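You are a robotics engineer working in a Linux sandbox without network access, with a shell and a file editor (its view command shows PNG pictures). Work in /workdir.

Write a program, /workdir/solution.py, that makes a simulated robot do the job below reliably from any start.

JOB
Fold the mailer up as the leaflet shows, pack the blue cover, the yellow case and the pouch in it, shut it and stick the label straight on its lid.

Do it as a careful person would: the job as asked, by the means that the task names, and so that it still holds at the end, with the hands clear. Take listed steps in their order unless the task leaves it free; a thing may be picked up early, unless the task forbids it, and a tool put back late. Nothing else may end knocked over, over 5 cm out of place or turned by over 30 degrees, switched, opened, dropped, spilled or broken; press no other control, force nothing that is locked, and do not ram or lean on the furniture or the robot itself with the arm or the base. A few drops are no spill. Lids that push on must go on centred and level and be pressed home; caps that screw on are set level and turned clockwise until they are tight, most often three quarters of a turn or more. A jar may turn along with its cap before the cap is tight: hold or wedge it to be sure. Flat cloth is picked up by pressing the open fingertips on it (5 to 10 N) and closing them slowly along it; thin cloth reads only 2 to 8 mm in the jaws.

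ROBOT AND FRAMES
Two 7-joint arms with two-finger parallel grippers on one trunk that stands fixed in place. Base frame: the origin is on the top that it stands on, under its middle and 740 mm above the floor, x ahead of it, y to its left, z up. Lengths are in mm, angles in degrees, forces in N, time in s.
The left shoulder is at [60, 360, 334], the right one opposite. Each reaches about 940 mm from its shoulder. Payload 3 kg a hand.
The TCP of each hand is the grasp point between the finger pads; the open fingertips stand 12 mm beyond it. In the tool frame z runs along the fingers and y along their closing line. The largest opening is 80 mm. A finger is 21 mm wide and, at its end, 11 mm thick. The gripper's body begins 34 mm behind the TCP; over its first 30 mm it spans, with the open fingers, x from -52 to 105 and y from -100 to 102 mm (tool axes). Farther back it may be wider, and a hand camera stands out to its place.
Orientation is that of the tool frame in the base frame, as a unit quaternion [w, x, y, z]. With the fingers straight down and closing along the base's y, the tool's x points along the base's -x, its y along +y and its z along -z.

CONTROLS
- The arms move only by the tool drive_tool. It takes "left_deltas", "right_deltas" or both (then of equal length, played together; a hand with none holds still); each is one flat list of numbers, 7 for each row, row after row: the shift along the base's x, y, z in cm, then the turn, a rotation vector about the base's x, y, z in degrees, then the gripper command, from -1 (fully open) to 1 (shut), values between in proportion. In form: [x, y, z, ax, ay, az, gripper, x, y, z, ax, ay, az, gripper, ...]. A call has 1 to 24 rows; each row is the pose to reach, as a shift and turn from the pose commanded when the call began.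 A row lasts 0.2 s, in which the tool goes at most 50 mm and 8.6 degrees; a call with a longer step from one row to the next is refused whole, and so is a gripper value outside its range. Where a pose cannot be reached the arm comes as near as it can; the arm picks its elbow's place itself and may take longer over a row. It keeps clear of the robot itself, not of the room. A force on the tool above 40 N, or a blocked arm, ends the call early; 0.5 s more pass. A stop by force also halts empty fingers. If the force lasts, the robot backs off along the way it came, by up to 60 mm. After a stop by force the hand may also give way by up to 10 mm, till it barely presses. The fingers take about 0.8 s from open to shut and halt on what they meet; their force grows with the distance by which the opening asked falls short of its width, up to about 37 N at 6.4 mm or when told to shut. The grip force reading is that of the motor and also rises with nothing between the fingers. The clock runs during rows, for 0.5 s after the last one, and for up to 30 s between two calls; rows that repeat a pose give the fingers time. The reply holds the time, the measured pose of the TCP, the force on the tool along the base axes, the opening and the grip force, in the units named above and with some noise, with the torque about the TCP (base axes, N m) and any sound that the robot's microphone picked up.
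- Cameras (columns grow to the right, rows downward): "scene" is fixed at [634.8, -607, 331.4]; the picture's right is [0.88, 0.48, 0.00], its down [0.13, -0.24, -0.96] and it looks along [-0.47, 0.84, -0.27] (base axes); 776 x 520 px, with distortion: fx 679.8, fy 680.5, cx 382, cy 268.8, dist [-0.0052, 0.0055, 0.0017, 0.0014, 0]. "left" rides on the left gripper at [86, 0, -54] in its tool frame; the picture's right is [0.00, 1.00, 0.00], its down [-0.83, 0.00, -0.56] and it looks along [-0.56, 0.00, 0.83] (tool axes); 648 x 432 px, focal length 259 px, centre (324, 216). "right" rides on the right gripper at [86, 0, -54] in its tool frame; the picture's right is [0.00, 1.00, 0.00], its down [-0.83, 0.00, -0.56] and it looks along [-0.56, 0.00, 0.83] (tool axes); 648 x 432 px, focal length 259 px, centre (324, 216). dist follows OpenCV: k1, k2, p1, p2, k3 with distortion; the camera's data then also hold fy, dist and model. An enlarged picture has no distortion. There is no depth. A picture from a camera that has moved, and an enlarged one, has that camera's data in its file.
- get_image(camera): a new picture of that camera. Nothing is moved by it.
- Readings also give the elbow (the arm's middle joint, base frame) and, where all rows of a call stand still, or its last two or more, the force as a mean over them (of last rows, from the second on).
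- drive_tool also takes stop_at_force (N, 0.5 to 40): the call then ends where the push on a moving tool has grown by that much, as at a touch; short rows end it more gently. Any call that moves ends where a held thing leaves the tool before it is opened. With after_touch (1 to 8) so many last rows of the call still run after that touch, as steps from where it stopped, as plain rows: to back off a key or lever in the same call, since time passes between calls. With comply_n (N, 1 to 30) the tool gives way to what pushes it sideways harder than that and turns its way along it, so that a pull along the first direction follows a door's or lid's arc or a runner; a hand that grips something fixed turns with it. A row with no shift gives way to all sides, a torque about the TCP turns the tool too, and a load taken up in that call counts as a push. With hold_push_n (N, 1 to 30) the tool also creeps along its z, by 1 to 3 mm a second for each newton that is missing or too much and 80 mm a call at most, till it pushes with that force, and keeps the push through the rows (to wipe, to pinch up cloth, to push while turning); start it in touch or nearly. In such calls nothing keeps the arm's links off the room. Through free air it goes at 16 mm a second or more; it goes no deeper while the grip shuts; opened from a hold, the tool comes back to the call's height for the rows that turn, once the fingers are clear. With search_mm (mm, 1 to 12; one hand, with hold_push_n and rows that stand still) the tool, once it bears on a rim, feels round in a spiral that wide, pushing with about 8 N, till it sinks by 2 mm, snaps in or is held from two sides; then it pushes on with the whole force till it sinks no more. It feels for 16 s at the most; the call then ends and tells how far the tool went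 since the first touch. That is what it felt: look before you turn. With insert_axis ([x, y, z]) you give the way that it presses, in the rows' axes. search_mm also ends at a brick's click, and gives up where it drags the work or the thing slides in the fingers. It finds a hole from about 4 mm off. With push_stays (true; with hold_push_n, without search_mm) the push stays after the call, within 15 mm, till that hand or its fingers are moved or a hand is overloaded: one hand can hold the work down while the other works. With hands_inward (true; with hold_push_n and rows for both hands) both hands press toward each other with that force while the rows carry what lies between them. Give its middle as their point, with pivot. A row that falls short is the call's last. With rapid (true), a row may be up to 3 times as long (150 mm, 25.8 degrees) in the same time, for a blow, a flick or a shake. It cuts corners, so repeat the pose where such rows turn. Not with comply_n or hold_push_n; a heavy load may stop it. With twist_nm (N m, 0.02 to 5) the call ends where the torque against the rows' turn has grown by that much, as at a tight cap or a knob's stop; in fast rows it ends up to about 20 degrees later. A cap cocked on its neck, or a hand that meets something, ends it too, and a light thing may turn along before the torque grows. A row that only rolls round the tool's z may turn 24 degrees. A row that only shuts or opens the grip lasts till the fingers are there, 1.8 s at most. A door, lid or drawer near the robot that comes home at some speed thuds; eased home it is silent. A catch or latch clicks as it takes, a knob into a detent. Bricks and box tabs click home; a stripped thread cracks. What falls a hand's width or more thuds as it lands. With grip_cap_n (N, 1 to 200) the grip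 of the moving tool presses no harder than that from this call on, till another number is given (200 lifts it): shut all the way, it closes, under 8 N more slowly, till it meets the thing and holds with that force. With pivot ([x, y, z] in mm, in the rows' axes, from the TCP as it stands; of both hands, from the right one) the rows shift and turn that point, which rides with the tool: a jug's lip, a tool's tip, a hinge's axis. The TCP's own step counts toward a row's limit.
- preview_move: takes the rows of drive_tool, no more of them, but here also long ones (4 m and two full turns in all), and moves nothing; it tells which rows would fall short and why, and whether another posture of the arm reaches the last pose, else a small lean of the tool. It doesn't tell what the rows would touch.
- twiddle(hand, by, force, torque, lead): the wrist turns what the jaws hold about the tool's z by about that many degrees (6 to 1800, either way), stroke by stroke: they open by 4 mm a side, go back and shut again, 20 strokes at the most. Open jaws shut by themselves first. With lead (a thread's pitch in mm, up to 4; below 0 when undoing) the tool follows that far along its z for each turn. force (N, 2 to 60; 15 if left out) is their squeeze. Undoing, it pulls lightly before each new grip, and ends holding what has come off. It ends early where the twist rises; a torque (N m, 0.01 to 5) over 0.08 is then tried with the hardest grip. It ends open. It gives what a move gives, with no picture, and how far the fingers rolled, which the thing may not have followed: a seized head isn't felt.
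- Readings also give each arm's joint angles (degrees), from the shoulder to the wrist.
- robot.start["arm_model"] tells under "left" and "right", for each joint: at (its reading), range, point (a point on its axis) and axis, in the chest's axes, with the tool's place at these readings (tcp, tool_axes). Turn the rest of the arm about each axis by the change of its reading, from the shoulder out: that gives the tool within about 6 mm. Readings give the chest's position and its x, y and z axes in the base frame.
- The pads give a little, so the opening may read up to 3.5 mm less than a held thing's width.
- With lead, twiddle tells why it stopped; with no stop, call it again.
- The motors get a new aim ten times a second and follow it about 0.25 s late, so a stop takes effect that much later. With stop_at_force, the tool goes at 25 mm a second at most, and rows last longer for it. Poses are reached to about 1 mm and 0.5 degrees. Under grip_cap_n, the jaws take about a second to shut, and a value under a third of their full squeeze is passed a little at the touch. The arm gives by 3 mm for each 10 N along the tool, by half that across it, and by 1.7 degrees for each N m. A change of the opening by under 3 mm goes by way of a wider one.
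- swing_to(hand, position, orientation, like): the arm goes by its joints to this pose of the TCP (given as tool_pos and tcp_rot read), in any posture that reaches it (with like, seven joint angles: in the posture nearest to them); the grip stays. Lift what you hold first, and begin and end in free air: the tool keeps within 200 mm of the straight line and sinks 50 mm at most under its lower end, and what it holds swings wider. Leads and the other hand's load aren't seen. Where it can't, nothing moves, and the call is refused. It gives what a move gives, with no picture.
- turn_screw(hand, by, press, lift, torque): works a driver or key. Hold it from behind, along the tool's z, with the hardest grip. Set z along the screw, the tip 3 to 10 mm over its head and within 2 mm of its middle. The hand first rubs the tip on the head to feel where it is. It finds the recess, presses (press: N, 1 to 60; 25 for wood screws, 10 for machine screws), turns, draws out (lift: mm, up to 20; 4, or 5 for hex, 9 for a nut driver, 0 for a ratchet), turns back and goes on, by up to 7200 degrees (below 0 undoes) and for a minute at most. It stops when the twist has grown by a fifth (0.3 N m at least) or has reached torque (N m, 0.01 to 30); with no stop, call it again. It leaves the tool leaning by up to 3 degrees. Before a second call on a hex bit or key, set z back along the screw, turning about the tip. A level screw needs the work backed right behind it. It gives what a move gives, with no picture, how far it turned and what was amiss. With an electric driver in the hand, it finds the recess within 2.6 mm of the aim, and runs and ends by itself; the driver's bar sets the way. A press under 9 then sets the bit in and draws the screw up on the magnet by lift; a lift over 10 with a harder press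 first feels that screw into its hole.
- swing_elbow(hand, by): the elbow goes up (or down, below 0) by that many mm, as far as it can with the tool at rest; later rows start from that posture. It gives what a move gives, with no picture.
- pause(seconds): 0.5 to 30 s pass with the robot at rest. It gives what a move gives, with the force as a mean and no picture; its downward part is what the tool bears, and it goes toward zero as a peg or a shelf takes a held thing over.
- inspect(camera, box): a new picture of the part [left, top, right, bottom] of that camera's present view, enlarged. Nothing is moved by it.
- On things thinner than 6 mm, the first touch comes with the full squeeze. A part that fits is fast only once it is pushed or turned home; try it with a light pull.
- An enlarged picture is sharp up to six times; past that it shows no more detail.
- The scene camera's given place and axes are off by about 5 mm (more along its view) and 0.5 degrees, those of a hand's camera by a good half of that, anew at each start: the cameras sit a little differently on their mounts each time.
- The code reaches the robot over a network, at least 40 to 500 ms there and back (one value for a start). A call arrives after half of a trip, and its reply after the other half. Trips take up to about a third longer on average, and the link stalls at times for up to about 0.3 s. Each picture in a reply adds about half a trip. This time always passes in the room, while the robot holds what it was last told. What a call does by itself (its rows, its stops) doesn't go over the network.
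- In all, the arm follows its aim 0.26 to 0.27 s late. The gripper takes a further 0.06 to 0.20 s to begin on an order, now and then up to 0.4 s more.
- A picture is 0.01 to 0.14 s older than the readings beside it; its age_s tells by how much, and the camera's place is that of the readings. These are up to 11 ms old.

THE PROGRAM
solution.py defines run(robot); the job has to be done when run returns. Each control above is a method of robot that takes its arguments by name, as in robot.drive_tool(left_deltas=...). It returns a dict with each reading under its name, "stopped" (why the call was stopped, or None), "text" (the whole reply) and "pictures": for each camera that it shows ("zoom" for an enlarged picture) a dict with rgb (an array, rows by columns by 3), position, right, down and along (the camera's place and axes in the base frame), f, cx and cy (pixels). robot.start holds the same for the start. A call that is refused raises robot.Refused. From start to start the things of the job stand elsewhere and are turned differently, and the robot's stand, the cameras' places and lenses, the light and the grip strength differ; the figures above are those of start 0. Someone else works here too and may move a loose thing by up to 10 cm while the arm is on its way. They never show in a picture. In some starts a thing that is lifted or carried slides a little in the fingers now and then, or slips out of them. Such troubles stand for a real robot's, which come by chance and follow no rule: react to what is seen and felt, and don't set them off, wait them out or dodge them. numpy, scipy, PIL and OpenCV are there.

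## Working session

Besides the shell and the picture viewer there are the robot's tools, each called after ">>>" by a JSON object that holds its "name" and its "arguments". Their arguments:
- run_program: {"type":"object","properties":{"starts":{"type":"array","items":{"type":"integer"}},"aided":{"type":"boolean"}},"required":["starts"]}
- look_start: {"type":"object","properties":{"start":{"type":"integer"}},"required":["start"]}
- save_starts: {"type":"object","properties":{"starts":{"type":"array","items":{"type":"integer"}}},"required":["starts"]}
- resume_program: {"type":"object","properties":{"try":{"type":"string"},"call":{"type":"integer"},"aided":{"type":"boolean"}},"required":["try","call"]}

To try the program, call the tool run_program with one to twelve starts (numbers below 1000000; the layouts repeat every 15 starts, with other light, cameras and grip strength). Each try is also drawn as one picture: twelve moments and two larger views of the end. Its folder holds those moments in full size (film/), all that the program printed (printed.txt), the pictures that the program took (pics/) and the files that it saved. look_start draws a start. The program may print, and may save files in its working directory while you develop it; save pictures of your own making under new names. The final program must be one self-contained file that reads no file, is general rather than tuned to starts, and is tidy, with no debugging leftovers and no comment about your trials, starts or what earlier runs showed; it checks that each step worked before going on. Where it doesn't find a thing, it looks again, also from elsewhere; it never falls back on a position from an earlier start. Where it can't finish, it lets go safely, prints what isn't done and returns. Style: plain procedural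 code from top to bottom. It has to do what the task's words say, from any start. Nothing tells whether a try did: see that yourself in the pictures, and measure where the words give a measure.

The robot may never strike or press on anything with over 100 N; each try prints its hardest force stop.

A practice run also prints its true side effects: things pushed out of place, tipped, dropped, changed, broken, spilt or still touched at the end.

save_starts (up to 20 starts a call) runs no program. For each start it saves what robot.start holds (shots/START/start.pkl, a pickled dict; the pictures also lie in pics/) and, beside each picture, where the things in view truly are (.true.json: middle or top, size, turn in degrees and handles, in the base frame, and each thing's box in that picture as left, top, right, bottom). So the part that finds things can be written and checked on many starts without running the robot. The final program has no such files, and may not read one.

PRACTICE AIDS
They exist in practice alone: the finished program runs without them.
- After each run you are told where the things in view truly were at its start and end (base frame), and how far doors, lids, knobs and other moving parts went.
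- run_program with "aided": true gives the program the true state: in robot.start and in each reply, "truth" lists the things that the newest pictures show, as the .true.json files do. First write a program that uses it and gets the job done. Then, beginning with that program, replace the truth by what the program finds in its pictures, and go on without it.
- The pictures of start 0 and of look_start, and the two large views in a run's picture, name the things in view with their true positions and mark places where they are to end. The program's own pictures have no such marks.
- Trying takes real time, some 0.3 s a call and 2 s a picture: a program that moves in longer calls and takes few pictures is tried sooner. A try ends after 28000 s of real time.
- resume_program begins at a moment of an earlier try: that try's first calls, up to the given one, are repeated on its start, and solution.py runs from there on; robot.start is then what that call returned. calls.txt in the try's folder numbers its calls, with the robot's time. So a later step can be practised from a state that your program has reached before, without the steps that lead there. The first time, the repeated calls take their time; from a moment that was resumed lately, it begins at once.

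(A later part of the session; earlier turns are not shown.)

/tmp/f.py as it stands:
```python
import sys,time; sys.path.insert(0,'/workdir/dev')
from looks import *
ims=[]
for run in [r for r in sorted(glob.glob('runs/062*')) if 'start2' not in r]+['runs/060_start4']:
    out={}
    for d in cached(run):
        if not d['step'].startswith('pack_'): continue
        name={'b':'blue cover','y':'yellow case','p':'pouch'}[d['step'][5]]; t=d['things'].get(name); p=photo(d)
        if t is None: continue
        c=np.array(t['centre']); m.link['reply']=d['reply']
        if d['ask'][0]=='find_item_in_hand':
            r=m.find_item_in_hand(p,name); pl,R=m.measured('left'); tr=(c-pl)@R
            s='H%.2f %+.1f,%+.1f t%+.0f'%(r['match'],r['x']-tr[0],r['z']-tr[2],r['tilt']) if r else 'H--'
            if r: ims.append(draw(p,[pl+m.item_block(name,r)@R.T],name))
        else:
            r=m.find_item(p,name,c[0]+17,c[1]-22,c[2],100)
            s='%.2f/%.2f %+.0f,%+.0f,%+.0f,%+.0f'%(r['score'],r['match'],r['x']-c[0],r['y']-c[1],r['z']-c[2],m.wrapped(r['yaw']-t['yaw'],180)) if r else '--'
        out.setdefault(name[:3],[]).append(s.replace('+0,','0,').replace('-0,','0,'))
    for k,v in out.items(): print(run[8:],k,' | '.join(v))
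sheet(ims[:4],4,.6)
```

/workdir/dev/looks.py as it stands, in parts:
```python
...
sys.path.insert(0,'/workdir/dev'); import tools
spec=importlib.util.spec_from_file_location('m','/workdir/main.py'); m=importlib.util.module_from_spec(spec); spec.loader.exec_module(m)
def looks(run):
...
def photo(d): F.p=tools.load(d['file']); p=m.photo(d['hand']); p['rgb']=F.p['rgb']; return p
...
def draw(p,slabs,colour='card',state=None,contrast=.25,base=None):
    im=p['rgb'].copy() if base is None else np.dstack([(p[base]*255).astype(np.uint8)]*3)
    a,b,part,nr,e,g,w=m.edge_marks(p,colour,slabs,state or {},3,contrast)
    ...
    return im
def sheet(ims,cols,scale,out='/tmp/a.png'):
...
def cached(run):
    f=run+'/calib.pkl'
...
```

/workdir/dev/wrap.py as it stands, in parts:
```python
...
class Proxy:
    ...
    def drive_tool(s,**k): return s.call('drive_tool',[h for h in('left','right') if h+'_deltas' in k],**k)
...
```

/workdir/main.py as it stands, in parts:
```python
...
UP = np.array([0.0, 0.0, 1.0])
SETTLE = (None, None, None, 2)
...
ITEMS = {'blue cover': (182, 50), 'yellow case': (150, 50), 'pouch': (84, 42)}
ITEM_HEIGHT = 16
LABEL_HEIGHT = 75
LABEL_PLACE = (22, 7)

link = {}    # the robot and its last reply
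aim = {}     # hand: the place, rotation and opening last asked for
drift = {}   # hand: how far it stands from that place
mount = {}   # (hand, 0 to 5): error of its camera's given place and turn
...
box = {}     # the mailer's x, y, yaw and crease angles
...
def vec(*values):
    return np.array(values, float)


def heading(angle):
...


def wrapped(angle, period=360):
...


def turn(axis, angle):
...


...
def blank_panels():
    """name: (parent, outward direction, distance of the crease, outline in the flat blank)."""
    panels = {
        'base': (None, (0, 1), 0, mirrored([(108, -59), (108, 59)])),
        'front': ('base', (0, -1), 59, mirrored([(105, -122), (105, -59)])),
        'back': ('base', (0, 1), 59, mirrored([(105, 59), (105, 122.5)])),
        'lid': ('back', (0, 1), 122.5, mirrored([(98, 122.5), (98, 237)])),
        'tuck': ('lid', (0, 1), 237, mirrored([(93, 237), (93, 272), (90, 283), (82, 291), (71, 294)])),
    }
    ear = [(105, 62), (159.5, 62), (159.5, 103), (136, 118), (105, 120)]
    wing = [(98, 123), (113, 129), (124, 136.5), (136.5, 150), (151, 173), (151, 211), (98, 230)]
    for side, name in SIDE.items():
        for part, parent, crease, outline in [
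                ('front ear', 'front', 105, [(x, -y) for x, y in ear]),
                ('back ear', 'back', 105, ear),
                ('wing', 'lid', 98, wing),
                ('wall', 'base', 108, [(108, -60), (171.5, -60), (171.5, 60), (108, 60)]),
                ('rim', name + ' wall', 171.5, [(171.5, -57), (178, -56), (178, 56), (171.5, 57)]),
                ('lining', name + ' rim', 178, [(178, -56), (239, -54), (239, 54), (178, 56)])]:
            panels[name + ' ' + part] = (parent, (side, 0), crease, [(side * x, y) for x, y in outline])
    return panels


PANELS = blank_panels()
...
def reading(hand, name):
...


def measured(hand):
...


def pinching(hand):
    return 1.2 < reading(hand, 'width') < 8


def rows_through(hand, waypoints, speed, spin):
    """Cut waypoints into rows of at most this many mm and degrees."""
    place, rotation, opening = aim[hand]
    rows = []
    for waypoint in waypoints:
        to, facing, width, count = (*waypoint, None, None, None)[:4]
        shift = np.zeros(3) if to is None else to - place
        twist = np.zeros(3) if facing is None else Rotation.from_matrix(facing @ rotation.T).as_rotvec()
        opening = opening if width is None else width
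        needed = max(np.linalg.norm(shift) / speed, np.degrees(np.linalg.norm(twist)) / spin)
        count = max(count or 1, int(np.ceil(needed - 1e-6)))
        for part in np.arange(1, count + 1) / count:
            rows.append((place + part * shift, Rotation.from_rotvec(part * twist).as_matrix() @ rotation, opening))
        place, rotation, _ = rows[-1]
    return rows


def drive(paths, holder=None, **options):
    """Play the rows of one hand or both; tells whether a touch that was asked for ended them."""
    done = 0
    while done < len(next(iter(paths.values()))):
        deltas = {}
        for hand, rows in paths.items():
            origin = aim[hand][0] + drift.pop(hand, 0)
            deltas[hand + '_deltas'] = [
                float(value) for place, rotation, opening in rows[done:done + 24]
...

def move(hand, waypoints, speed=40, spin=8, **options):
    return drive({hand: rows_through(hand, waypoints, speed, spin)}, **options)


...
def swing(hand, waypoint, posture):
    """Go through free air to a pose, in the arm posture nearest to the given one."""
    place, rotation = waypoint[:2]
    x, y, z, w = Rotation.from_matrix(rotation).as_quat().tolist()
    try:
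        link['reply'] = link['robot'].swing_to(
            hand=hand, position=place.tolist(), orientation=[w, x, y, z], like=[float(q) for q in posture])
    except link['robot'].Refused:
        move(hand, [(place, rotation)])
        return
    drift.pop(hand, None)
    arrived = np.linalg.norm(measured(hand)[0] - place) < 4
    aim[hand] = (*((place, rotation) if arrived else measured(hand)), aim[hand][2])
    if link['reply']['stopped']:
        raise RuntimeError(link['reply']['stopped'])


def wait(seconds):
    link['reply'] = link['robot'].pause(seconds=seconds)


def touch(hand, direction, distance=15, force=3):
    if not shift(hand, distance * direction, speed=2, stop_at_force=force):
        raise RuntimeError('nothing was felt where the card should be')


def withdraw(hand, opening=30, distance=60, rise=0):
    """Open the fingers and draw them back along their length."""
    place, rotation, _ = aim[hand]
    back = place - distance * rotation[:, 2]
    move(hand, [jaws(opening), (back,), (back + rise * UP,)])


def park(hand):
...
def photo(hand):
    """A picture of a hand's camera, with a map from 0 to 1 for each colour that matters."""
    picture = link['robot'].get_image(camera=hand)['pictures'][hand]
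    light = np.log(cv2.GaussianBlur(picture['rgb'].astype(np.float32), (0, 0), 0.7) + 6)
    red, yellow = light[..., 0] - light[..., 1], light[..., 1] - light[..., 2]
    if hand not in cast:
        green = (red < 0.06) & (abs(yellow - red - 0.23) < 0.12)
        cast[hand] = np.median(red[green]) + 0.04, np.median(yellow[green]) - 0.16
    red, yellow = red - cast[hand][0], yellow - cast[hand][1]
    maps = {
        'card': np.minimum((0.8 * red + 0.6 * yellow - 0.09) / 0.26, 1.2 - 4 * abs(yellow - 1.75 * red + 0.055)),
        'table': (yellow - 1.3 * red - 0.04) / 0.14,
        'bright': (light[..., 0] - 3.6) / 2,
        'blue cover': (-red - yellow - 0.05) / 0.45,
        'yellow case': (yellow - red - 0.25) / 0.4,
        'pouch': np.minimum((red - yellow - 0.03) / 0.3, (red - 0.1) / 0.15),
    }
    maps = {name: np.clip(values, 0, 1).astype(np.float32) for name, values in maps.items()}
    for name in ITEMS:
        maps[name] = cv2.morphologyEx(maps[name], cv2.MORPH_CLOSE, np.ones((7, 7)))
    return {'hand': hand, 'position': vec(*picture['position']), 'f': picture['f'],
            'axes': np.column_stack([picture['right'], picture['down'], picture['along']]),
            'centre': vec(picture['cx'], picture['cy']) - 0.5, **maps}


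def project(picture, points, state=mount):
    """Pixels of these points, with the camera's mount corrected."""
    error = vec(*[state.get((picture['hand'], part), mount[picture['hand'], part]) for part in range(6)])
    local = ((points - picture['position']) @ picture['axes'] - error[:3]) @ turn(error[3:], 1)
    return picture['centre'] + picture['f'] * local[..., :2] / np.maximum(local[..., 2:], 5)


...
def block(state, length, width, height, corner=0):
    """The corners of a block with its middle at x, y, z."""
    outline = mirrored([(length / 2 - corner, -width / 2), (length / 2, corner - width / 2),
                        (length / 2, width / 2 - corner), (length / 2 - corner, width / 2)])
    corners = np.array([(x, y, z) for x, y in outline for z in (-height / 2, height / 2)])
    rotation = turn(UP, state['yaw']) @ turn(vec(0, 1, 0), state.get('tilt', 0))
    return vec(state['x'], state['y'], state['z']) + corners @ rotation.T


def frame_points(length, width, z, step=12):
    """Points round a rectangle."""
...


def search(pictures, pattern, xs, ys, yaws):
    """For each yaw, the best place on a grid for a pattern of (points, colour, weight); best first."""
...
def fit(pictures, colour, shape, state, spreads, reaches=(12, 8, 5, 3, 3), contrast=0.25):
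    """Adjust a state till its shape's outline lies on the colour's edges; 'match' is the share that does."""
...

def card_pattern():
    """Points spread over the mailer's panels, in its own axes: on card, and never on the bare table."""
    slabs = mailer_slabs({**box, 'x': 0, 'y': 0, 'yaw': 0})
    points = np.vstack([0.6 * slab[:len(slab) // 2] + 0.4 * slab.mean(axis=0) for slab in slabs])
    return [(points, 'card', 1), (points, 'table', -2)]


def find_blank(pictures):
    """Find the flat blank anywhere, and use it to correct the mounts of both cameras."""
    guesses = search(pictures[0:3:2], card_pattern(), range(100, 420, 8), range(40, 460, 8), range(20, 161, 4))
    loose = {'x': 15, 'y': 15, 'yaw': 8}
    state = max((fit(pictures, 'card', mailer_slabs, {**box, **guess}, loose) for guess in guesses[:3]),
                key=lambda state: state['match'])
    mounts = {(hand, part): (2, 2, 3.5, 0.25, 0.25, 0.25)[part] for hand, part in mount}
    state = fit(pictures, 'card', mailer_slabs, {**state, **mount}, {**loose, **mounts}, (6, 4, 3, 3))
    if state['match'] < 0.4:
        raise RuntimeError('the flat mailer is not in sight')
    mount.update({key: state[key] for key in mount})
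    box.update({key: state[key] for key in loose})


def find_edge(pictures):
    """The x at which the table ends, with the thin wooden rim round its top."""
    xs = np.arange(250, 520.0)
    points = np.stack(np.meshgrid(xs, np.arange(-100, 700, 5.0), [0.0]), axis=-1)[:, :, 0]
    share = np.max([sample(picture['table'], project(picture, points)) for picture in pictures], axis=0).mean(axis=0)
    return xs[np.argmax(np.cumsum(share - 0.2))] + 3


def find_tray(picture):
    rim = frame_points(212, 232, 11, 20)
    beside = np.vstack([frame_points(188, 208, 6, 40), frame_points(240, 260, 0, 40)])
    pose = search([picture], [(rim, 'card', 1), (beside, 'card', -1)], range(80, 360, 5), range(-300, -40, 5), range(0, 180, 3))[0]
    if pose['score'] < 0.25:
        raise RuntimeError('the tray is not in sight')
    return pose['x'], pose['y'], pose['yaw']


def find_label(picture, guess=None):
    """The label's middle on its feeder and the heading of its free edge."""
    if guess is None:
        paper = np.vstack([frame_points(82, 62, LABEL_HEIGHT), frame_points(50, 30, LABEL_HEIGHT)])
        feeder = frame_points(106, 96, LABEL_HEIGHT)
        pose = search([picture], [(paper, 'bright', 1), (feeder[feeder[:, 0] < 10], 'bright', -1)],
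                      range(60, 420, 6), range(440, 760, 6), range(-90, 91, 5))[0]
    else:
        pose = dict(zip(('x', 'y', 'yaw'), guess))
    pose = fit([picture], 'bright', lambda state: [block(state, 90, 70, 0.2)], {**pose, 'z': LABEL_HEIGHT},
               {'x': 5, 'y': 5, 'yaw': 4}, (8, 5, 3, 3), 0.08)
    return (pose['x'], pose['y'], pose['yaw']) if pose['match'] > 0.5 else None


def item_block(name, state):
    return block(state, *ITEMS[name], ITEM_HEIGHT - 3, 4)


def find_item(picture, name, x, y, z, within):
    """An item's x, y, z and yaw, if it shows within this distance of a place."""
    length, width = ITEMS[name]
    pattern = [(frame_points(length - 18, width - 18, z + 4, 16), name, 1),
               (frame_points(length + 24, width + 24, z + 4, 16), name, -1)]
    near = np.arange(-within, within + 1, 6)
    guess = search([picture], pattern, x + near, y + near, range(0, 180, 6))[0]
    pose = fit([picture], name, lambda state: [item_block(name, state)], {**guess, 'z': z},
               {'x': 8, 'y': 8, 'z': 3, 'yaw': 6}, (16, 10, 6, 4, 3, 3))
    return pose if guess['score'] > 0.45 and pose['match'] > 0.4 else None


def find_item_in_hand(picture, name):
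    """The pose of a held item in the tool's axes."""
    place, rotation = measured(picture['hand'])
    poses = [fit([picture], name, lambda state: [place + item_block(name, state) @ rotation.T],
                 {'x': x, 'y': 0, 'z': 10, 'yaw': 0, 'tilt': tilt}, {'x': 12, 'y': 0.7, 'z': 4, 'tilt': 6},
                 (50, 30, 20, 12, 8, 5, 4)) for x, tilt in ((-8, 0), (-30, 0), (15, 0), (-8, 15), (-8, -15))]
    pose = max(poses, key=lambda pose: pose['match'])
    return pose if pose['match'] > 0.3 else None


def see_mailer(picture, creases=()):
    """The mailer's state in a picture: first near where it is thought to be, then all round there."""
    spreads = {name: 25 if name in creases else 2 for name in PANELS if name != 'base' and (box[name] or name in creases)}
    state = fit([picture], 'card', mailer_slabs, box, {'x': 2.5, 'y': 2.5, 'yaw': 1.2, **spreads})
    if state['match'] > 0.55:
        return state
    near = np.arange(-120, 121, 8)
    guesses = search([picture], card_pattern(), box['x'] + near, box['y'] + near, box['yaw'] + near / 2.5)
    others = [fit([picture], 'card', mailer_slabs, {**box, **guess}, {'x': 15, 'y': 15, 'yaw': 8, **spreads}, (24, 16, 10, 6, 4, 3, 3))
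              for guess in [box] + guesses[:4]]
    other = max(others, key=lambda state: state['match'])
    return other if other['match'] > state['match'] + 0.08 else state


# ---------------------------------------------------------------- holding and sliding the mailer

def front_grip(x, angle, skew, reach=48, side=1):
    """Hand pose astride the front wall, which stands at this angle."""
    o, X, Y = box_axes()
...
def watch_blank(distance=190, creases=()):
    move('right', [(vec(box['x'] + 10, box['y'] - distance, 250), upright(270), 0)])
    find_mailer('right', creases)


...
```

View /tmp/a.png

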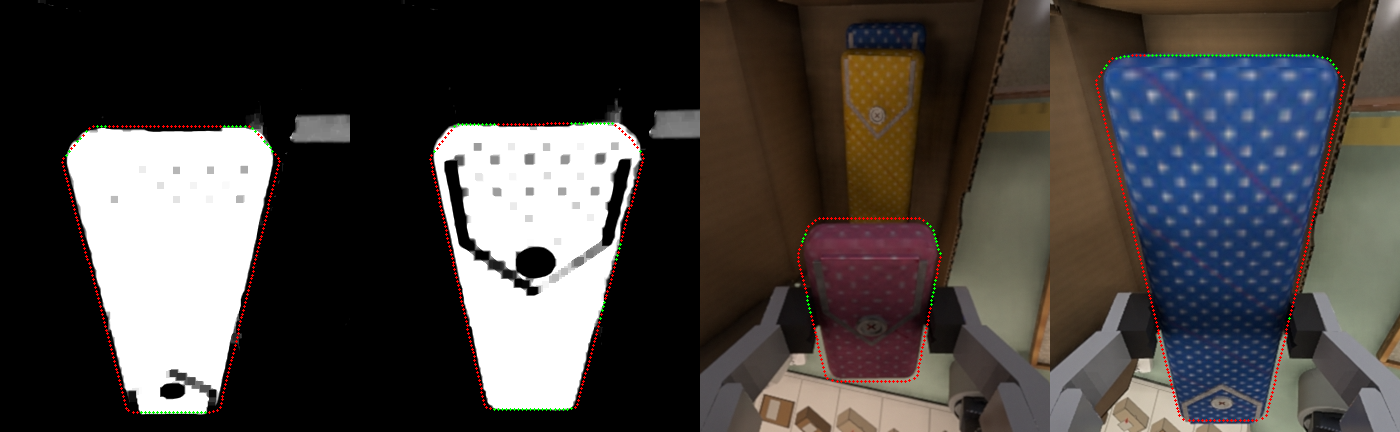

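```bash
cd /workdir && python3 - <<'E'
s=open('/workdir/main.py').read()
a=s.index('def item_block('); b=s.index('def see_mailer(')
s=s[:a]+'''def item_slabs(name, state):
    length, width = ITEMS[name]
    return [np.vstack([block(state, length - 1, width - 1, 4, 4), block(state, length - 8, width - 8, 14, 2)])]


def find_item(picture, name, x, y, z, within, tilt=0.5):
    """An item's pose, if it shows within this distance of a place."""
    length, width = ITEMS[name]
    pattern = [(frame_points(length - 18, width - 18, z, 16), name, 1),
               (frame_points(length + 20, width + 20, z, 16), name, -1)]
    near = np.arange(-within, within + 1, 5)
    guess = search([picture], pattern, x + near, y + near, range(-90, 90, 6))[0]
    pose = fit([picture], name, lambda state: item_slabs(name, state), {**guess, 'z': z, 'tilt': 0},
               {'x': 8, 'y': 8, 'z': 3, 'yaw': 6, 'tilt': tilt}, (30, 16, 10, 6, 4, 3, 3))
    return pose if guess['score'] > 0.45 and pose['match'] > 0.35 else None


def find_item_in_hand(picture, name):
    """The pose of a held item in the tool's axes."""
    place, rotation = measured(picture['hand'])
    view = {**picture, 'position': (picture['position'] - place) @ rotation, 'axes': rotation.T @ picture['axes']}
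    return find_item(view, name, 0, 0, 10, 45, 6)


'''+s[b:]
open('/workdir/main.py','w').write(s)
E
sed -i 's/            if r: ims.append.*/            pass/; s/^sheet.*//' /tmp/f.py; python3 /tmp/f.py
```

```text
_start0 blu 0.99/0.98 +1,0,+3,+0 | 1.00/0.99 +1,0,+3,+0 | H0.96 +0.9,-2.3 t+0 | 1.00/0.97 +1,0,+1,-0
_start0 yel 1.00/0.94 +1,+1,+1,+0 | 1.00/0.97 +1,+1,+3,-0 | H0.68 -4.1,-1.5 t+1 | 1.00/0.95 0,0,+1,-0
_start0 pou 1.00/0.51 +3,+2,+1,-1 | 0.99/1.00 +1,+4,+7,-0 | H0.69 +5.0,-3.6 t-1 | 1.00/0.94 +2,+1,+2,+0
_start12 blu 1.00/0.99 +1,+1,+2,-0 | 1.00/1.00 +2,+1,+2,-0 | H0.68 -13.9,-2.2 t+0 | 1.00/0.92 +2,0,+1,-0
_start12 yel 1.00/0.92 +1,+1,0,+0 | 1.00/1.00 +3,0,+2,-0 | H0.52 -15.6,-0.3 t+4 | 1.00/0.92 +2,0,+1,-0
_start12 pou 1.00/0.61 +3,+3,+1,-0
_start14 blu 1.00/0.95 0,0,+1,-1 | 1.00/1.00 +1,0,+1,-0 | H0.71 -2.6,-0.2 t+1 | 1.00/0.91 0,-1,0,-1
_start14 yel 0.98/0.91 0,0,-1,-0 | 1.00/1.00 +2,0,+2,-0 | H0.91 +2.3,-2.0 t+2 | 1.00/0.91 0,-1,+1,-1
_start14 pou 1.00/0.61 +1,+2,+1,-0 | 1.00/1.00 +4,0,+7,-0
_start5 blu 1.00/0.97 +2,0,+2,-1 | 1.00/1.00 +1,+1,+2,-0 | H0.65 -2.4,-0.1 t+1 | 1.00/0.92 +1,0,+1,-0
_start5 yel 1.00/0.91 +1,+1,0,-0 | 1.00/1.00 +1,+1,+2,-0 | H0.70 -6.5,+0.1 t+2 | 1.00/0.97 +1,0,+1,+0
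_start5 pou 1.00/0.52 0,+2,+2,-3 | 0.91/0.96 +1,+4,+7,-0
_start8 blu 1.00/0.92 -1,+1,+1,+0 | 1.00/1.00 -1,+1,+2,+0 | H0.72 -4.7,-0.6 t+1 | 1.00/0.92 0,0,0,-0
_start8 yel 1.00/0.91 0,+1,0,+0 | 1.00/1.00 0,+1,+2,+0 | H0.88 +1.5,-0.9 t+1 | 1.00/0.91 -1,0,0,-0
_start8 pou 1.00/0.57 -1,+2,+2,-2 | 1.00/1.00 0,+3,+5,+0 | H0.82 +3.7,-1.9 t+1 | 1.00/1.00 +1,0,+2,-2
_start4 blu 1.00/0.99 0,0,+1,+0 | 1.00/1.00 0,0,+3,+0 | H0.65 -12.7,-0.8 t+2 | 0.99/0.77 -11,+1,-1,-0
_start4 yel 1.00/0.95 0,0,+1,+1 | 1.00/0.98 0,+1,+4,+0 | H0.68 -3.5,-1.7 t+1 | 1.00/0.95 -2,+1,+1,+0
_start4 pou 1.00/0.70 -1,+1,+1,+3 | 0.98/0.98 0,+4,+7,+0 | H0.67 +3.4,-3.5 t-1 | 1.00/1.00 0,0,+3,-0
```

```bash
cd /workdir && python3 - <<'E'
s=open('/workdir/main.py').read()
a=s.index('def item_slabs('); b=s.index('def find_item_in_hand(')
s=s[:a]+'''def item_slabs(name, state):
    length, width = vec(*ITEMS[name]) + state['plump']
    return [np.vstack([block(state, length, width, 7, 4), block(state, length - 7, width - 7, 15, 2)])]


def find_item(picture, name, x, y, z, within, tilt=0.5):
    """An item's pose, if it shows within this distance of a place."""
    length, width = ITEMS[name]
    pattern = [(frame_points(length - gap, width - gap, z, 20), name, gap / abs(gap) / 2) for gap in (20, 6, -6, -20)]
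    near = np.arange(-within, within + 1, 5)
    guess = search([picture], pattern, x + near, y + near, range(-90, 90, 5))[0]
    pose = fit([picture], name, lambda state: item_slabs(name, state), {**guess, 'z': z, 'tilt': 0, 'plump': 0},
               {'x': 8, 'y': 8, 'z': 1.2, 'yaw': 6, 'tilt': tilt, 'plump': 2}, (24, 24, 16, 10, 6, 4, 3, 3))
    return pose if guess['score'] > 0.45 and pose['match'] > 0.35 else None


'''+s[b:]
open('/workdir/main.py','w').write(s)
E
time python3 /tmp/f.py
```

```text
_start0 blu 0.93/0.97 +1,-1,0,+0 | 0.94/1.00 +1,0,0,+0 | H0.94 +1.4,-2.1 t+0 | 0.90/0.96 +1,+1,0,-0
_start0 yel 0.89/0.93 +1,0,0,+0 | 0.91/0.98 +1,0,+1,-0 | H0.67 -8.9,+0.9 t+1 | 0.88/0.93 -1,+1,0,-0
_start0 pou 0.80/1.00 0,0,0,+0 | 0.82/1.00 0,0,0,-0 | H0.74 +0.1,-0.2 t-2 | 0.84/1.00 0,+1,0,-0
_start12 blu 0.88/0.99 +1,+1,0,-0 | 0.80/1.00 +2,0,0,-0 | H0.68 -15.3,+0.2 t+0 | 0.89/0.91 +1,0,0,+0
_start12 yel 0.89/0.92 +2,+1,0,-0 | 0.82/1.00 +2,0,0,-0 | H0.95 +1.0,-0.9 t+0 | 0.83/0.92 +1,0,0,+0
_start12 pou 0.80/1.00 +1,+1,0,+1
_start14 blu 0.87/0.95 +1,0,0,-1 | 0.81/1.00 +1,0,0,-0 | H0.65 -11.8,+2.3 t+1 | 0.92/0.92 0,-1,0,-0
_start14 yel 0.85/0.90 +1,0,0,-0 | 0.83/1.00 +1,0,0,-0 | H0.88 +1.1,-0.5 t+1 | 0.85/0.90 -1,0,0,-0
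_start14 pou 0.76/1.00 0,-1,0,+2 | 0.87/1.00 0,0,0,-0
_start5 blu 0.93/0.92 +1,0,0,-1 | 0.93/1.00 +1,+1,0,-0 | H0.73 -2.6,+1.9 t+0 | 0.87/0.92 +1,0,0,-0
_start5 yel 0.91/0.91 +1,+1,0,-0 | 0.91/1.00 +1,+1,0,-0 | H0.76 -8.7,+2.3 t+2 | 0.86/0.97 0,+1,0,+0
_start5 pou 0.89/1.00 +1,-1,0,-0 | 0.76/0.96 +1,0,0,-0
_start8 blu 0.89/0.92 -1,+1,0,+0 | 0.88/1.00 -1,+1,0,+0 | H0.65 -12.2,-0.3 t+0 | 0.89/0.91 0,0,0,-0
_start8 yel 0.89/0.93 0,+1,0,+0 | 0.94/1.00 0,+1,0,+0 | H0.88 +1.2,+0.2 t+1 | 0.84/0.91 -2,0,0,+0
_start8 pou 0.82/1.00 -1,0,0,+1 | 0.87/1.00 0,0,0,+0 | H0.85 +1.8,-0.5 t+1 | 0.86/1.00 0,+1,0,+0
_start4 blu 0.82/0.99 -1,0,0,+0 | 0.80/1.00 0,0,+1,+0 | H0.69 -13.4,+1.4 t+1 | 0.88/0.78 -11,+1,0,-0
_start4 yel 0.85/0.93 0,0,0,+1 | 0.84/0.99 0,0,+1,+0 | H0.67 -8.8,+0.6 t+1 | 0.85/0.91 -2,+1,0,+0
_start4 pou 0.82/1.00 -1,-1,0,+1 | 0.78/0.95 0,0,0,+0 | H0.74 -1.5,-0.1 t-2 | 0.88/1.00 -2,+1,0,+0
real	1m31.470s
user	1m28.079s
sys	0m0.459s
```

```bash
cd /workdir && cat > /tmp/g.py <<'E'
import sys,time; sys.path.insert(0,'/workdir/dev')
from looks import *
ims=[]; f0=m.fit
def f(*a,**k): print('guess',{k:round(float(v),2) for k,v in a[3].items()}); return f0(*a,**k)
m.fit=f
for run,step in [('062_start0','pack_yellow'),('062_start12','pack_blue'),('062_start8','pack_blue')]:
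    d=[d for d in cached('runs/'+run) if d['step']==step and d['ask'][0]=='find_item_in_hand'][0]
    name=d['ask'][1][1]; p=photo(d); m.link['reply']=d['reply']; pl,R=m.measured('left'); r=m.find_item_in_hand(p,name); print({k:round(float(v),2) for k,v in r.items()})
E
python3 /tmp/g.py
```

```text
guess {'score': 0.81, 'x': -30.0, 'y': 0.0, 'yaw': 0.0, 'z': 10.0, 'tilt': 0.0, 'plump': 0.0}
{'score': 0.81, 'x': -16.09, 'y': -0.13, 'yaw': -0.04, 'z': 10.26, 'tilt': 1.13, 'plump': -0.17, 'match': 0.67}
guess {'score': 0.87, 'x': -30.0, 'y': 0.0, 'yaw': 0.0, 'z': 10.0, 'tilt': 0.0, 'plump': 0.0}
{'score': 0.87, 'x': -24.28, 'y': 0.42, 'yaw': 0.04, 'z': 10.28, 'tilt': 0.48, 'plump': -0.24, 'match': 0.68}
guess {'score': 0.85, 'x': -25.0, 'y': 0.0, 'yaw': 0.0, 'z': 10.0, 'tilt': 0.0, 'plump': 0.0}
{'score': 0.85, 'x': -20.29, 'y': 0.54, 'yaw': -0.57, 'z': 10.57, 'tilt': 0.44, 'plump': -1.53, 'match': 0.65}
```

```bash
cd /workdir && python3 - <<'E'
s=open('/workdir/main.py').read()
s=s.replace("""    pattern = [(frame_points(length - gap, width - gap, z, 20), name, gap / abs(gap) / 2) for gap in (20, 6, -6, -20)]
""","""    face = z + 6 * np.sign(picture['position'][2] - z)
    pattern = [(frame_points(length - gap, width - gap, face, 12), name, np.sign(gap) / 2) for gap in (20, 7, -7, -20)]
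""")
s=s.replace("near = np.arange(-within, within + 1, 5)\n    guess = search([picture], pattern, x + near, y + near, range(-90, 90, 5))[0]","near = np.arange(-within, within + 1, 5)\n    guess = search([picture], pattern, x + near, y + near, range(-90, 90, 6))[0]")
open('/workdir/main.py','w').write(s)
E
sed -i "s/        if t is None: continue/        if t is None or d['ask'][0]!='find_item_in_hand': continue/; s/for k,v in out.items(): print(run\[8:\],k,' | '.join(v))/print(run[8:],out)/" /tmp/f.py; time python3 /tmp/f.py
```

```text
_start0 {'blu': ['H0.94 +1.4,-2.1 t+0'], 'yel': ['H0.84 +0.6,-0.7 t+0'], 'pou': ['H0.74 +0.3,-0.3 t-2']}
_start12 {'blu': ['H0.97 +1.8,-0.9 t+0'], 'yel': ['H0.95 +1.1,-0.9 t+0']}
_start14 {'blu': ['H0.96 +1.0,+0.4 t+1'], 'yel': ['H0.89 +1.2,-0.5 t+1']}
_start5 {'blu': ['H0.99 +1.6,+0.9 t+0'], 'yel': ['H0.95 +1.5,+0.3 t+1']}
_start8 {'blu': ['H0.97 +0.1,-0.4 t+0'], 'yel': ['H0.88 +1.2,+0.2 t+1'], 'pou': ['H0.85 +1.9,-0.6 t+1']}
_start4 {'blu': ['H0.97 -0.6,-1.2 t+1'], 'yel': ['H0.92 -0.5,-0.9 t+0'], 'pou': ['H0.74 -1.1,-0.3 t-1']}
real	0m12.267s
user	0m11.861s
sys	0m0.338s
```

```bash
cd /workdir && cat > /tmp/g.py <<'E'
import sys,time; sys.path.insert(0,'/workdir/dev')
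from looks import *
ims=[]
for run in ['062_start0','062_start8']:
    for d in cached('runs/'+run):
        if 'label' not in d['step']: continue
        p=photo(d); t=d['things'].get('label'); m.link['reply']=d['reply']
        if d['ask'][0]=='find_label':
            c=t['centre']; r=m.find_label(p,(c[0]+2,c[1]-2,t['yaw']-90+1.5)); print(run,np.round(r,1) if r else r,c,t['yaw']-90,t['tilt'])
            if r: ims.append(draw(p,[m.block(dict(x=r[0],y=r[1],yaw=r[2],z=75),90,70,.2)],'bright',contrast=.08)[50:350,200:460])
        elif d['ask'][0]=='find_label_in_hand':
            pl,R=m.measured('left'); print(((np.array(t['centre'])-pl)@R).round(1),t); ims.append(p['rgb'][50:350,200:460])
sheet(ims,6,1)
E
python3 /tmp/g.py
```

```text
062_start0 [176.7 623.4  12.7] [174.0, 623.0, 75.0] 13.0 0
062_start0 [176.3 623.3  12.7] [174.0, 623.0, 75.0] 13.0 0
[ 0.3  3.7 45.1] {'name': 'label', 'centre': [323.0, 106.0, 149.0], 'size': [70.0, 90.0, 0.0], 'yaw': -6.0, 'tilt': 44, 'foot_top_z': [119.0, 180.0]}
062_start8 [149.5 623.9 -26.9] [148.0, 624.0, 75.0] -27.0 0
062_start8 [150.3 623.4 -26.7] [148.0, 624.0, 75.0] -27.0 0
[ 0.9  3.6 42.4] {'name': 'label', 'centre': [326.0, 105.0, 152.0], 'size': [70.0, 90.0, 0.0], 'yaw': -7.0, 'tilt': 44, 'foot_top_z': [121.0, 183.0]}
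```

View /tmp/a.png

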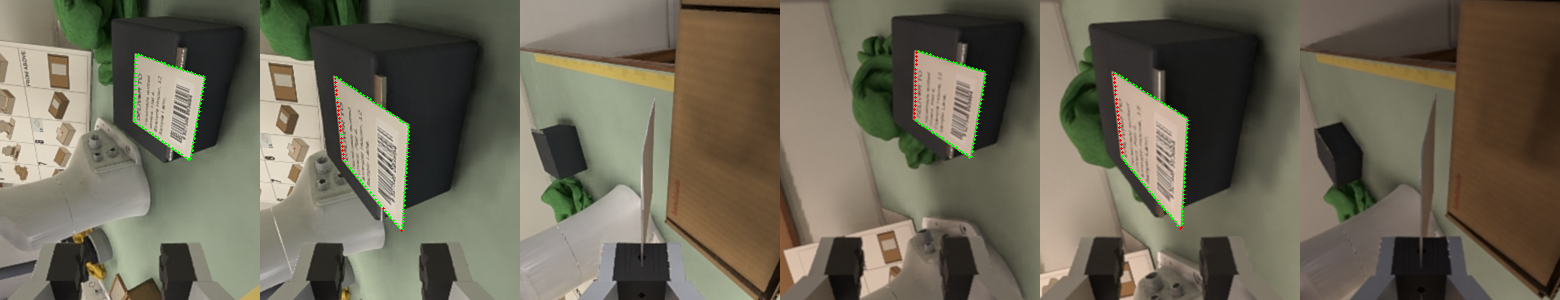

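```bash
cd /workdir && cp main.py dev/main_v2.py && python3 - <<'E'
s=open('/workdir/main.py').read()
def sub(a,b,n=1):
    global s
    assert s.count(a)>=1,a
    s=s.replace(a,b)
def cut(a,b,new):
    global s
    i=s.index(a); j=s.index(b,i) if b else len(s); s=s[:i]+new+s[j:]

sub("link = {}    # the robot and its last reply","link = {}    # the robot, its last reply, the hand that moved last and the one that holds the mailer")
# ---- moving
cut("def pinching(hand):","def rows_through(",'''def pinching(hand):
    return 1.2 < reading(hand, 'width') < 8


def carrying(hand):
    return aim[hand][2] == 0 and reading(hand, 'width') > 8


''')
cut("def drive(paths","def move(hand",'''def as_deltas(hand, rows):
    origin = aim[hand][0] + drift.get(hand, 0)
    return [float(value) for place, rotation, opening in rows
            for value in [*(place - origin) / 10,
                          *Rotation.from_matrix(rotation @ aim[hand][1].T).as_rotvec(degrees=True),
                          np.clip(1 - opening / 40, -1, 1)]]


def drive(paths, holder=None, **options):
    """Play the rows of one hand or both; tells whether a touch that was asked for ended them."""
    done = 0
    while done < len(next(iter(paths.values()))):
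        link['mover'] = list(paths)[-1]
        deltas = {hand + '_deltas': as_deltas(hand, rows[done:done + 24]) for hand, rows in paths.items()}
        reply = link['reply'] = link['robot'].drive_tool(**deltas, **options)
        link['clicks'] += str(reply.get('heard', '')).count('click')
        stopped = reply['stopped'] or ''
        short = 'out of reach' in reply['text']
        for hand, rows in paths.items():
            aim[hand] = rows[done:done + 24][-1]
            error = measured(hand)[0] - aim[hand][0]
            drift.pop(hand, None)
            if stopped or 'hold_push_n' in options:
                aim[hand] = (*measured(hand), aim[hand][2])
            elif not short and np.linalg.norm(reading(hand, 'wrist_force')) < 2.5:
                drift[hand] = np.clip(error * (0.5 if np.linalg.norm(error) < 4 else 0.9), -5, 5)
            elif short and np.linalg.norm(error) > 12:
                raise RuntimeError(f'the {hand} hand cannot reach its place')
        if holder and reading(holder, 'width') < 1.2:
            raise RuntimeError(f'the {holder} hand lost its grip')
        if 'left the tool' in stopped:
            done += int(stopped.split('row ')[1].split()[0])
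        elif 'as was asked' in stopped:
            return True
        elif stopped:
            raise RuntimeError(stopped)
        else:
            done += 24
    return False


''')
sub('''    x, y, z, w = Rotation.from_matrix(rotation).as_quat().tolist()
''','''    x, y, z, w = Rotation.from_matrix(rotation).as_quat().tolist()
    link['mover'] = hand
''')
sub('''def wait(seconds):''','''def reachable(hand, waypoints):
    rows = [(place, rotation, aim[hand][2]) for place, rotation in waypoints]
    return 'fall short' not in link['robot'].preview_move(**{hand + '_deltas': as_deltas(hand, rows)})['text']


def wait(seconds):''')
sub("raise RuntimeError('nothing was felt where the card should be')","raise RuntimeError('nothing was felt where a surface should be')")
sub('''    back = place - distance * rotation[:, 2]
''','''    back = place - distance * rotation[:, 2]
    if link['holder'] == hand:
        link['holder'] = None
''')
# ---- seeing
sub("'bright': (light[..., 0] - 3.6) / 2,","'bright': (light.mean(axis=2) - 3.6) / 2,")
sub('''    for name in ITEMS:
        maps[name] = cv2.morphologyEx(maps[name], cv2.MORPH_CLOSE, np.ones((7, 7)))
''','''    for name, size in [('bright', 5)] + [(name, 7) for name in ITEMS]:
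        maps[name] = cv2.morphologyEx(maps[name], cv2.MORPH_CLOSE, np.ones((size, size)))
''')
sub("def project(picture, points, state=mount):","def project(picture, points, state=None):")
sub("    error = vec(*[state.get((picture['hand'], part), mount[picture['hand'], part]) for part in range(6)])",
    "    errors = {**mount, **(state or {})}\n    error = vec(*[errors[picture['hand'], part] for part in range(6)])")
sub("    rotation = turn(UP, state['yaw']) @ turn(vec(0, 1, 0), state.get('tilt', 0))\n",
    "    rotation = turn(UP, state['yaw']) @ turn(vec(state.get('roll', 0), state.get('tilt', 0), 0), 1)\n")
cut("def find_blank(","def find_edge(",'''def find_blank(pictures):
    """Find the flat blank and use it to correct the mounts of both cameras; tells whether it is there."""
    guesses = search(pictures[:2], card_pattern(), range(100, 420, 8), range(40, 460, 8), range(20, 161, 4))
    loose = {'x': 15, 'y': 15, 'yaw': 8}
    state = best_of(fit(pictures, 'card', mailer_slabs, {**box, **guess}, loose) for guess in guesses[:3])
    mounts = {(hand, part): (2, 2, 3.5, 0.25, 0.25, 0.25)[part] for hand, part in mount}
    state = fit(pictures, 'card', mailer_slabs, {**state, **mount}, {**loose, **mounts}, (6, 4, 3, 3))
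    if state['match'] > 0.5:
        mount.update({key: state[key] for key in mount})
        box.update({key: state[key] for key in loose})
    return state['match'] > 0.5


def find_mailer(picture, creases):
    """The mailer's pose and these crease angles: first near what is expected, then all round it."""
    spreads = {name: 12 if name in creases and name in MAIN_CREASES else 1.5
               for name in PANELS if name != 'base' and (box[name] or name in creases)}
    near, loose = {'x': 2.5, 'y': 2.5, 'yaw': 1.2, **spreads}, {'x': 15, 'y': 15, 'yaw': 8, **spreads}
    state = fit([picture], 'card', mailer_slabs, box, near)
    if state['match'] < 0.6:
        steps = np.arange(-120, 121, 8)
        guesses = search([picture], card_pattern(), box['x'] + steps, box['y'] + steps, box['yaw'] + steps / 2.5)
        other = best_of(fit([picture], 'card', mailer_slabs, {**box, **guess}, loose, (24, 16, 10, 6, 4, 3, 3))
                        for guess in [box] + guesses[:4])
        state = other if other['match'] > state['match'] + 0.08 else state
    for name in creases:
        other = best_of(fit([picture], 'card', mailer_slabs, {**state, name: angle}, {name: 20}, (30, 15, 6, 3))
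                        for angle in (0, 25, 50, 75))
        if other['match'] > state['match'] + 0.04 and abs(other[name] - state[name]) > 10:
            state = fit([picture], 'card', mailer_slabs, other, near)
    return {key: state[key] for key in ('x', 'y', 'yaw', *creases)} if state['match'] > 0.42 else None


''')
sub("def card_pattern():",'''def best_of(states):
    return max(states, key=lambda state: state['match'])


def card_pattern():''')
cut("def find_tray(","def item_slabs(",'''def find_tray(picture):
    rim = frame_points(212, 232, 11, 20)
    beside = np.vstack([frame_points(188, 208, 6, 40), frame_points(240, 260, 0, 40)])
    pose = search([picture], [(rim, 'card', 1), (beside, 'card', -1)],
                  range(80, 360, 5), range(-300, -40, 5), range(0, 180, 3))[0]
    return (pose['x'], pose['y'], pose['yaw']) if pose['score'] > 0.25 else None


def fit_label(picture, pose, z):
    pose = fit([picture], 'bright', lambda state: [block(state, 90, 70, 0.2)], {**pose, 'z': z},
               {'x': 5, 'y': 5, 'yaw': 4}, (12, 8, 5, 3, 3), 0.06)
    return (pose['x'], pose['y'], pose['yaw']) if pose['match'] > 0.5 else None


def find_label(picture, x, y, within):
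    """The middle of the label on its dark feeder and the heading of its free edge."""
    paper = np.vstack([frame_points(82, 62, LABEL_HEIGHT), frame_points(50, 30, LABEL_HEIGHT)])
    feeder = frame_points(106, 96, LABEL_HEIGHT)
    near = np.arange(-within, within + 1, 5)
    pose = search([picture], [(paper, 'bright', 1), (feeder[feeder[:, 0] < 10], 'bright', -1)],
                  x + near, y + near, range(-90, 91, 5))[0]
    return fit_label(picture, pose, LABEL_HEIGHT) if pose['score'] > 0.3 else None


def find_label_on_lid(picture):
    paper, card = frame_points(80, 60, LID_HEIGHT), frame_points(100, 84, LID_HEIGHT)
    near = np.arange(-60, 61, 4)
    pose = search([picture], [(paper, 'card', -1), (card, 'card', 1)],
                  box['x'] + near, box['y'] + near, box['yaw'] - 90 + near / 2)[0]
    return fit_label(picture, pose, LID_HEIGHT) if pose['score'] > 0.5 else None


''')
cut("def find_item(","# ---------------------------------------------------------------- holding",'''def find_item(picture, name, x, y, z, within):
    """An item's pose, if it shows within this distance of a place; it may lie higher, or tilted."""
    length, width = ITEMS[name]
    face = z + 6 * np.sign(picture['position'][2] - z)
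    pattern = [(frame_points(length - gap, width - gap, face, 12), name, np.sign(gap) / 2) for gap in (20, 7, -7, -20)]
    near = np.linspace(-within, within, min(within // 2 + 1, 45))
    guess = search([picture], pattern, x + near, y + near, range(-90, 90, 6))[0]
    if guess['score'] < 0.35:
        return None
    guess.update(z=z, tilt=0, roll=0, plump=0)
    level, free = [fit([picture], name, lambda state: item_slabs(name, state), guess,
                       {'x': 10, 'y': 10, 'yaw': 6, **spreads}, (24, 24, 16, 10, 6, 4, 3, 3))
                   for spreads in ({'z': 1.2, 'tilt': 0.5, 'plump': 2}, {'z': 20, 'tilt': 12, 'roll': 8, 'plump': 0.3})]
    pose = free if free['match'] > level['match'] + 0.12 else level
    return pose if pose['match'] > 0.4 else None


def find_item_in_hand(picture, name):
    """The pose of a held item in the tool's axes."""
    place, rotation = measured(picture['hand'])
    view = {**picture, 'position': (picture['position'] - place) @ rotation, 'axes': rotation.T @ picture['axes']}
    return find_item(view, name, 0, 0, 10, 60)


def look(hand, thing, finder, *details):
    """What a finder makes of the hand's picture; if nothing, it looks again from higher up and from aside."""
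    place = aim[hand][0]
    for aside in (None, vec(0, 0, 40), vec(40, 30, 80), vec(40, -30, 80)):
        if aside is not None:
            move(hand, [(place + aside,), SETTLE])
        found = finder(photo(hand), *details)
        if found:
            return found
    raise RuntimeError(f'the {thing} is not in sight')


def look_at_mailer(hand, creases=()):
    box.update(look(hand, 'mailer', find_mailer, creases))


''')
sub("LABEL_HEIGHT = 75\n","MAIN_CREASES = ('front', 'back', 'lid', 'tuck')\nLID_HEIGHT = 64\nLABEL_HEIGHT = 75\n")
open('/workdir/main.py','w').write(s)
E
cat > /tmp/e.py <<'E'
import sys,time; sys.path.insert(0,'/workdir/dev')
from looks import *
rows={}
def go(d,p,cr,over):
    m.box.clear(); m.box.update(d['box']); m.box.update(over); t=d['true']
    for s in('left','right'):
        if m.box[s+' lining']: m.box.update({s+' front ear':90,s+' back ear':90,s+' wall':90})
    b=m.find_mailer(p,cr)
    if not b: return '--'
    X=m.heading(t['yaw']);Y=m.heading(t['yaw']+90); e=m.vec(b['x']-t['x'],b['y']-t['y'],0)
    return ('%+.0f,%+.0f,%+.0f'%(e@X,e@Y,m.wrapped(b['yaw']-t['yaw']))+''.join(' %s%.0f(%s)'%(short(n),b[n],'%.0f'%t[n] if n in t else '?') for n in cr)).replace('+0','0').replace('-0','0')
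E_=lambda s:[s+' front ear',s+' back ear']
T={'left_ears1':(E_('left'),dict.fromkeys(E_('left'),86)),'left_ears2':(E_('left'),{}),'right_ears1':(E_('right'),dict.fromkeys(E_('right'),86)),'right_ears2':(E_('right'),{}),
'right_wing1':(['right wing'],{'right wing':89}),'right_wing2':(['right wing'],{}),'left_wing1':(['left wing'],{'left wing':89}),'left_wing2':(['left wing'],{}),
'crease_tuck1':(['lid','tuck'],dict(lid=8,tuck=60,back=90)),'crease_tuck2':(['lid','tuck'],dict(lid=8,back=90)),'shut_lid1':(['lid'],dict(lid=92,back=90,tuck=87)),'lay_label2':([],dict(lid=92,back=90,tuck=87))}
for run in ['runs/062_start0','runs/062_start8','runs/062_start5']:
    c={}
    for d in cached(run):
        if d['ask'][0]!='find_mailer' or 'x' not in d['true']: continue
        k=d['step']; c[k]=c.get(k,0)+1; k+=str(c[k])
        if k in T: p=photo(d); rows.setdefault(k,[]).append(go(d,p,*T[k]))
        if k=='lay_label2': m.box.update(d['true']); print(m.find_label_on_lid(p),d['things']['label']['centre'],d['things']['label']['yaw']-90)
for k,v in rows.items(): print(k,' | '.join(v))
E
time python3 /tmp/e.py | sed 's/np.float64//g'
```

```text
((319.7658099932518), (49.06941139542735), (-118.6534472394383)) [320.0, 49.0, 64.0] -119.0
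((325.2531728758916), (48.04362771523855), (-119.71405366573003)) [325.0, 48.0, 64.0] -120.0
left_ears1 +1,+2,0 lfe0(0) lbe0(-1) | -1,0,+1 lfe1(0) lbe-3(-1) | +2,+2,0 lfe0(0) lbe0(-1)
left_ears2 +3,+1,0 lfe86(88) lbe86(82) | +1,0,0 lfe86(87) lbe86(82) | +3,+1,0 lfe86(87) lbe86(78)
right_ears1 +1,-1,0 rfe0(0) rbe0(-1) | -1,+1,0 rfe0(0) rbe1(-1) | -1,-1,0 rfe0(0) rbe1(-1)
right_ears2 0,-1,0 rfe86(88) rbe86(77) | -4,0,0 rfe86(87) rbe86(?) | 0,-1,0 rfe86(86) rbe86(79)
right_wing1 +2,-1,0 rwg-1(0) | -1,0,0 rwg0(0) | 0,-1,0 rwg-1(-1)
right_wing2 +1,-1,-1 rwg89(92) | -1,-1,0 rwg89(91) | 0,0,0 rwg89(89)
left_wing1 +1,+1,0 lwg0(1) | 0,0,0 lwg0(1) | +1,0,0 lwg1(1)
left_wing2 +2,+1,0 lwg89(91) | -1,-1,0 lwg89(91) | +3,0,-1 lwg89(90)
crease_tuck1 0,+1,+1 l97(-16) t69(0) | +1,0,0 l99(-15) t66(0)
crease_tuck2 0,-1,0 l8(8) t61(61) | +1,-3,+1 l7(7) t60(60)
shut_lid1 0,0,0 l84(92) | +1,0,0 l84(91)
lay_label2 +1,+1,-1 | 0,0,0
real	0m44.696s
user	0m44.369s
sys	0m0.241s
```

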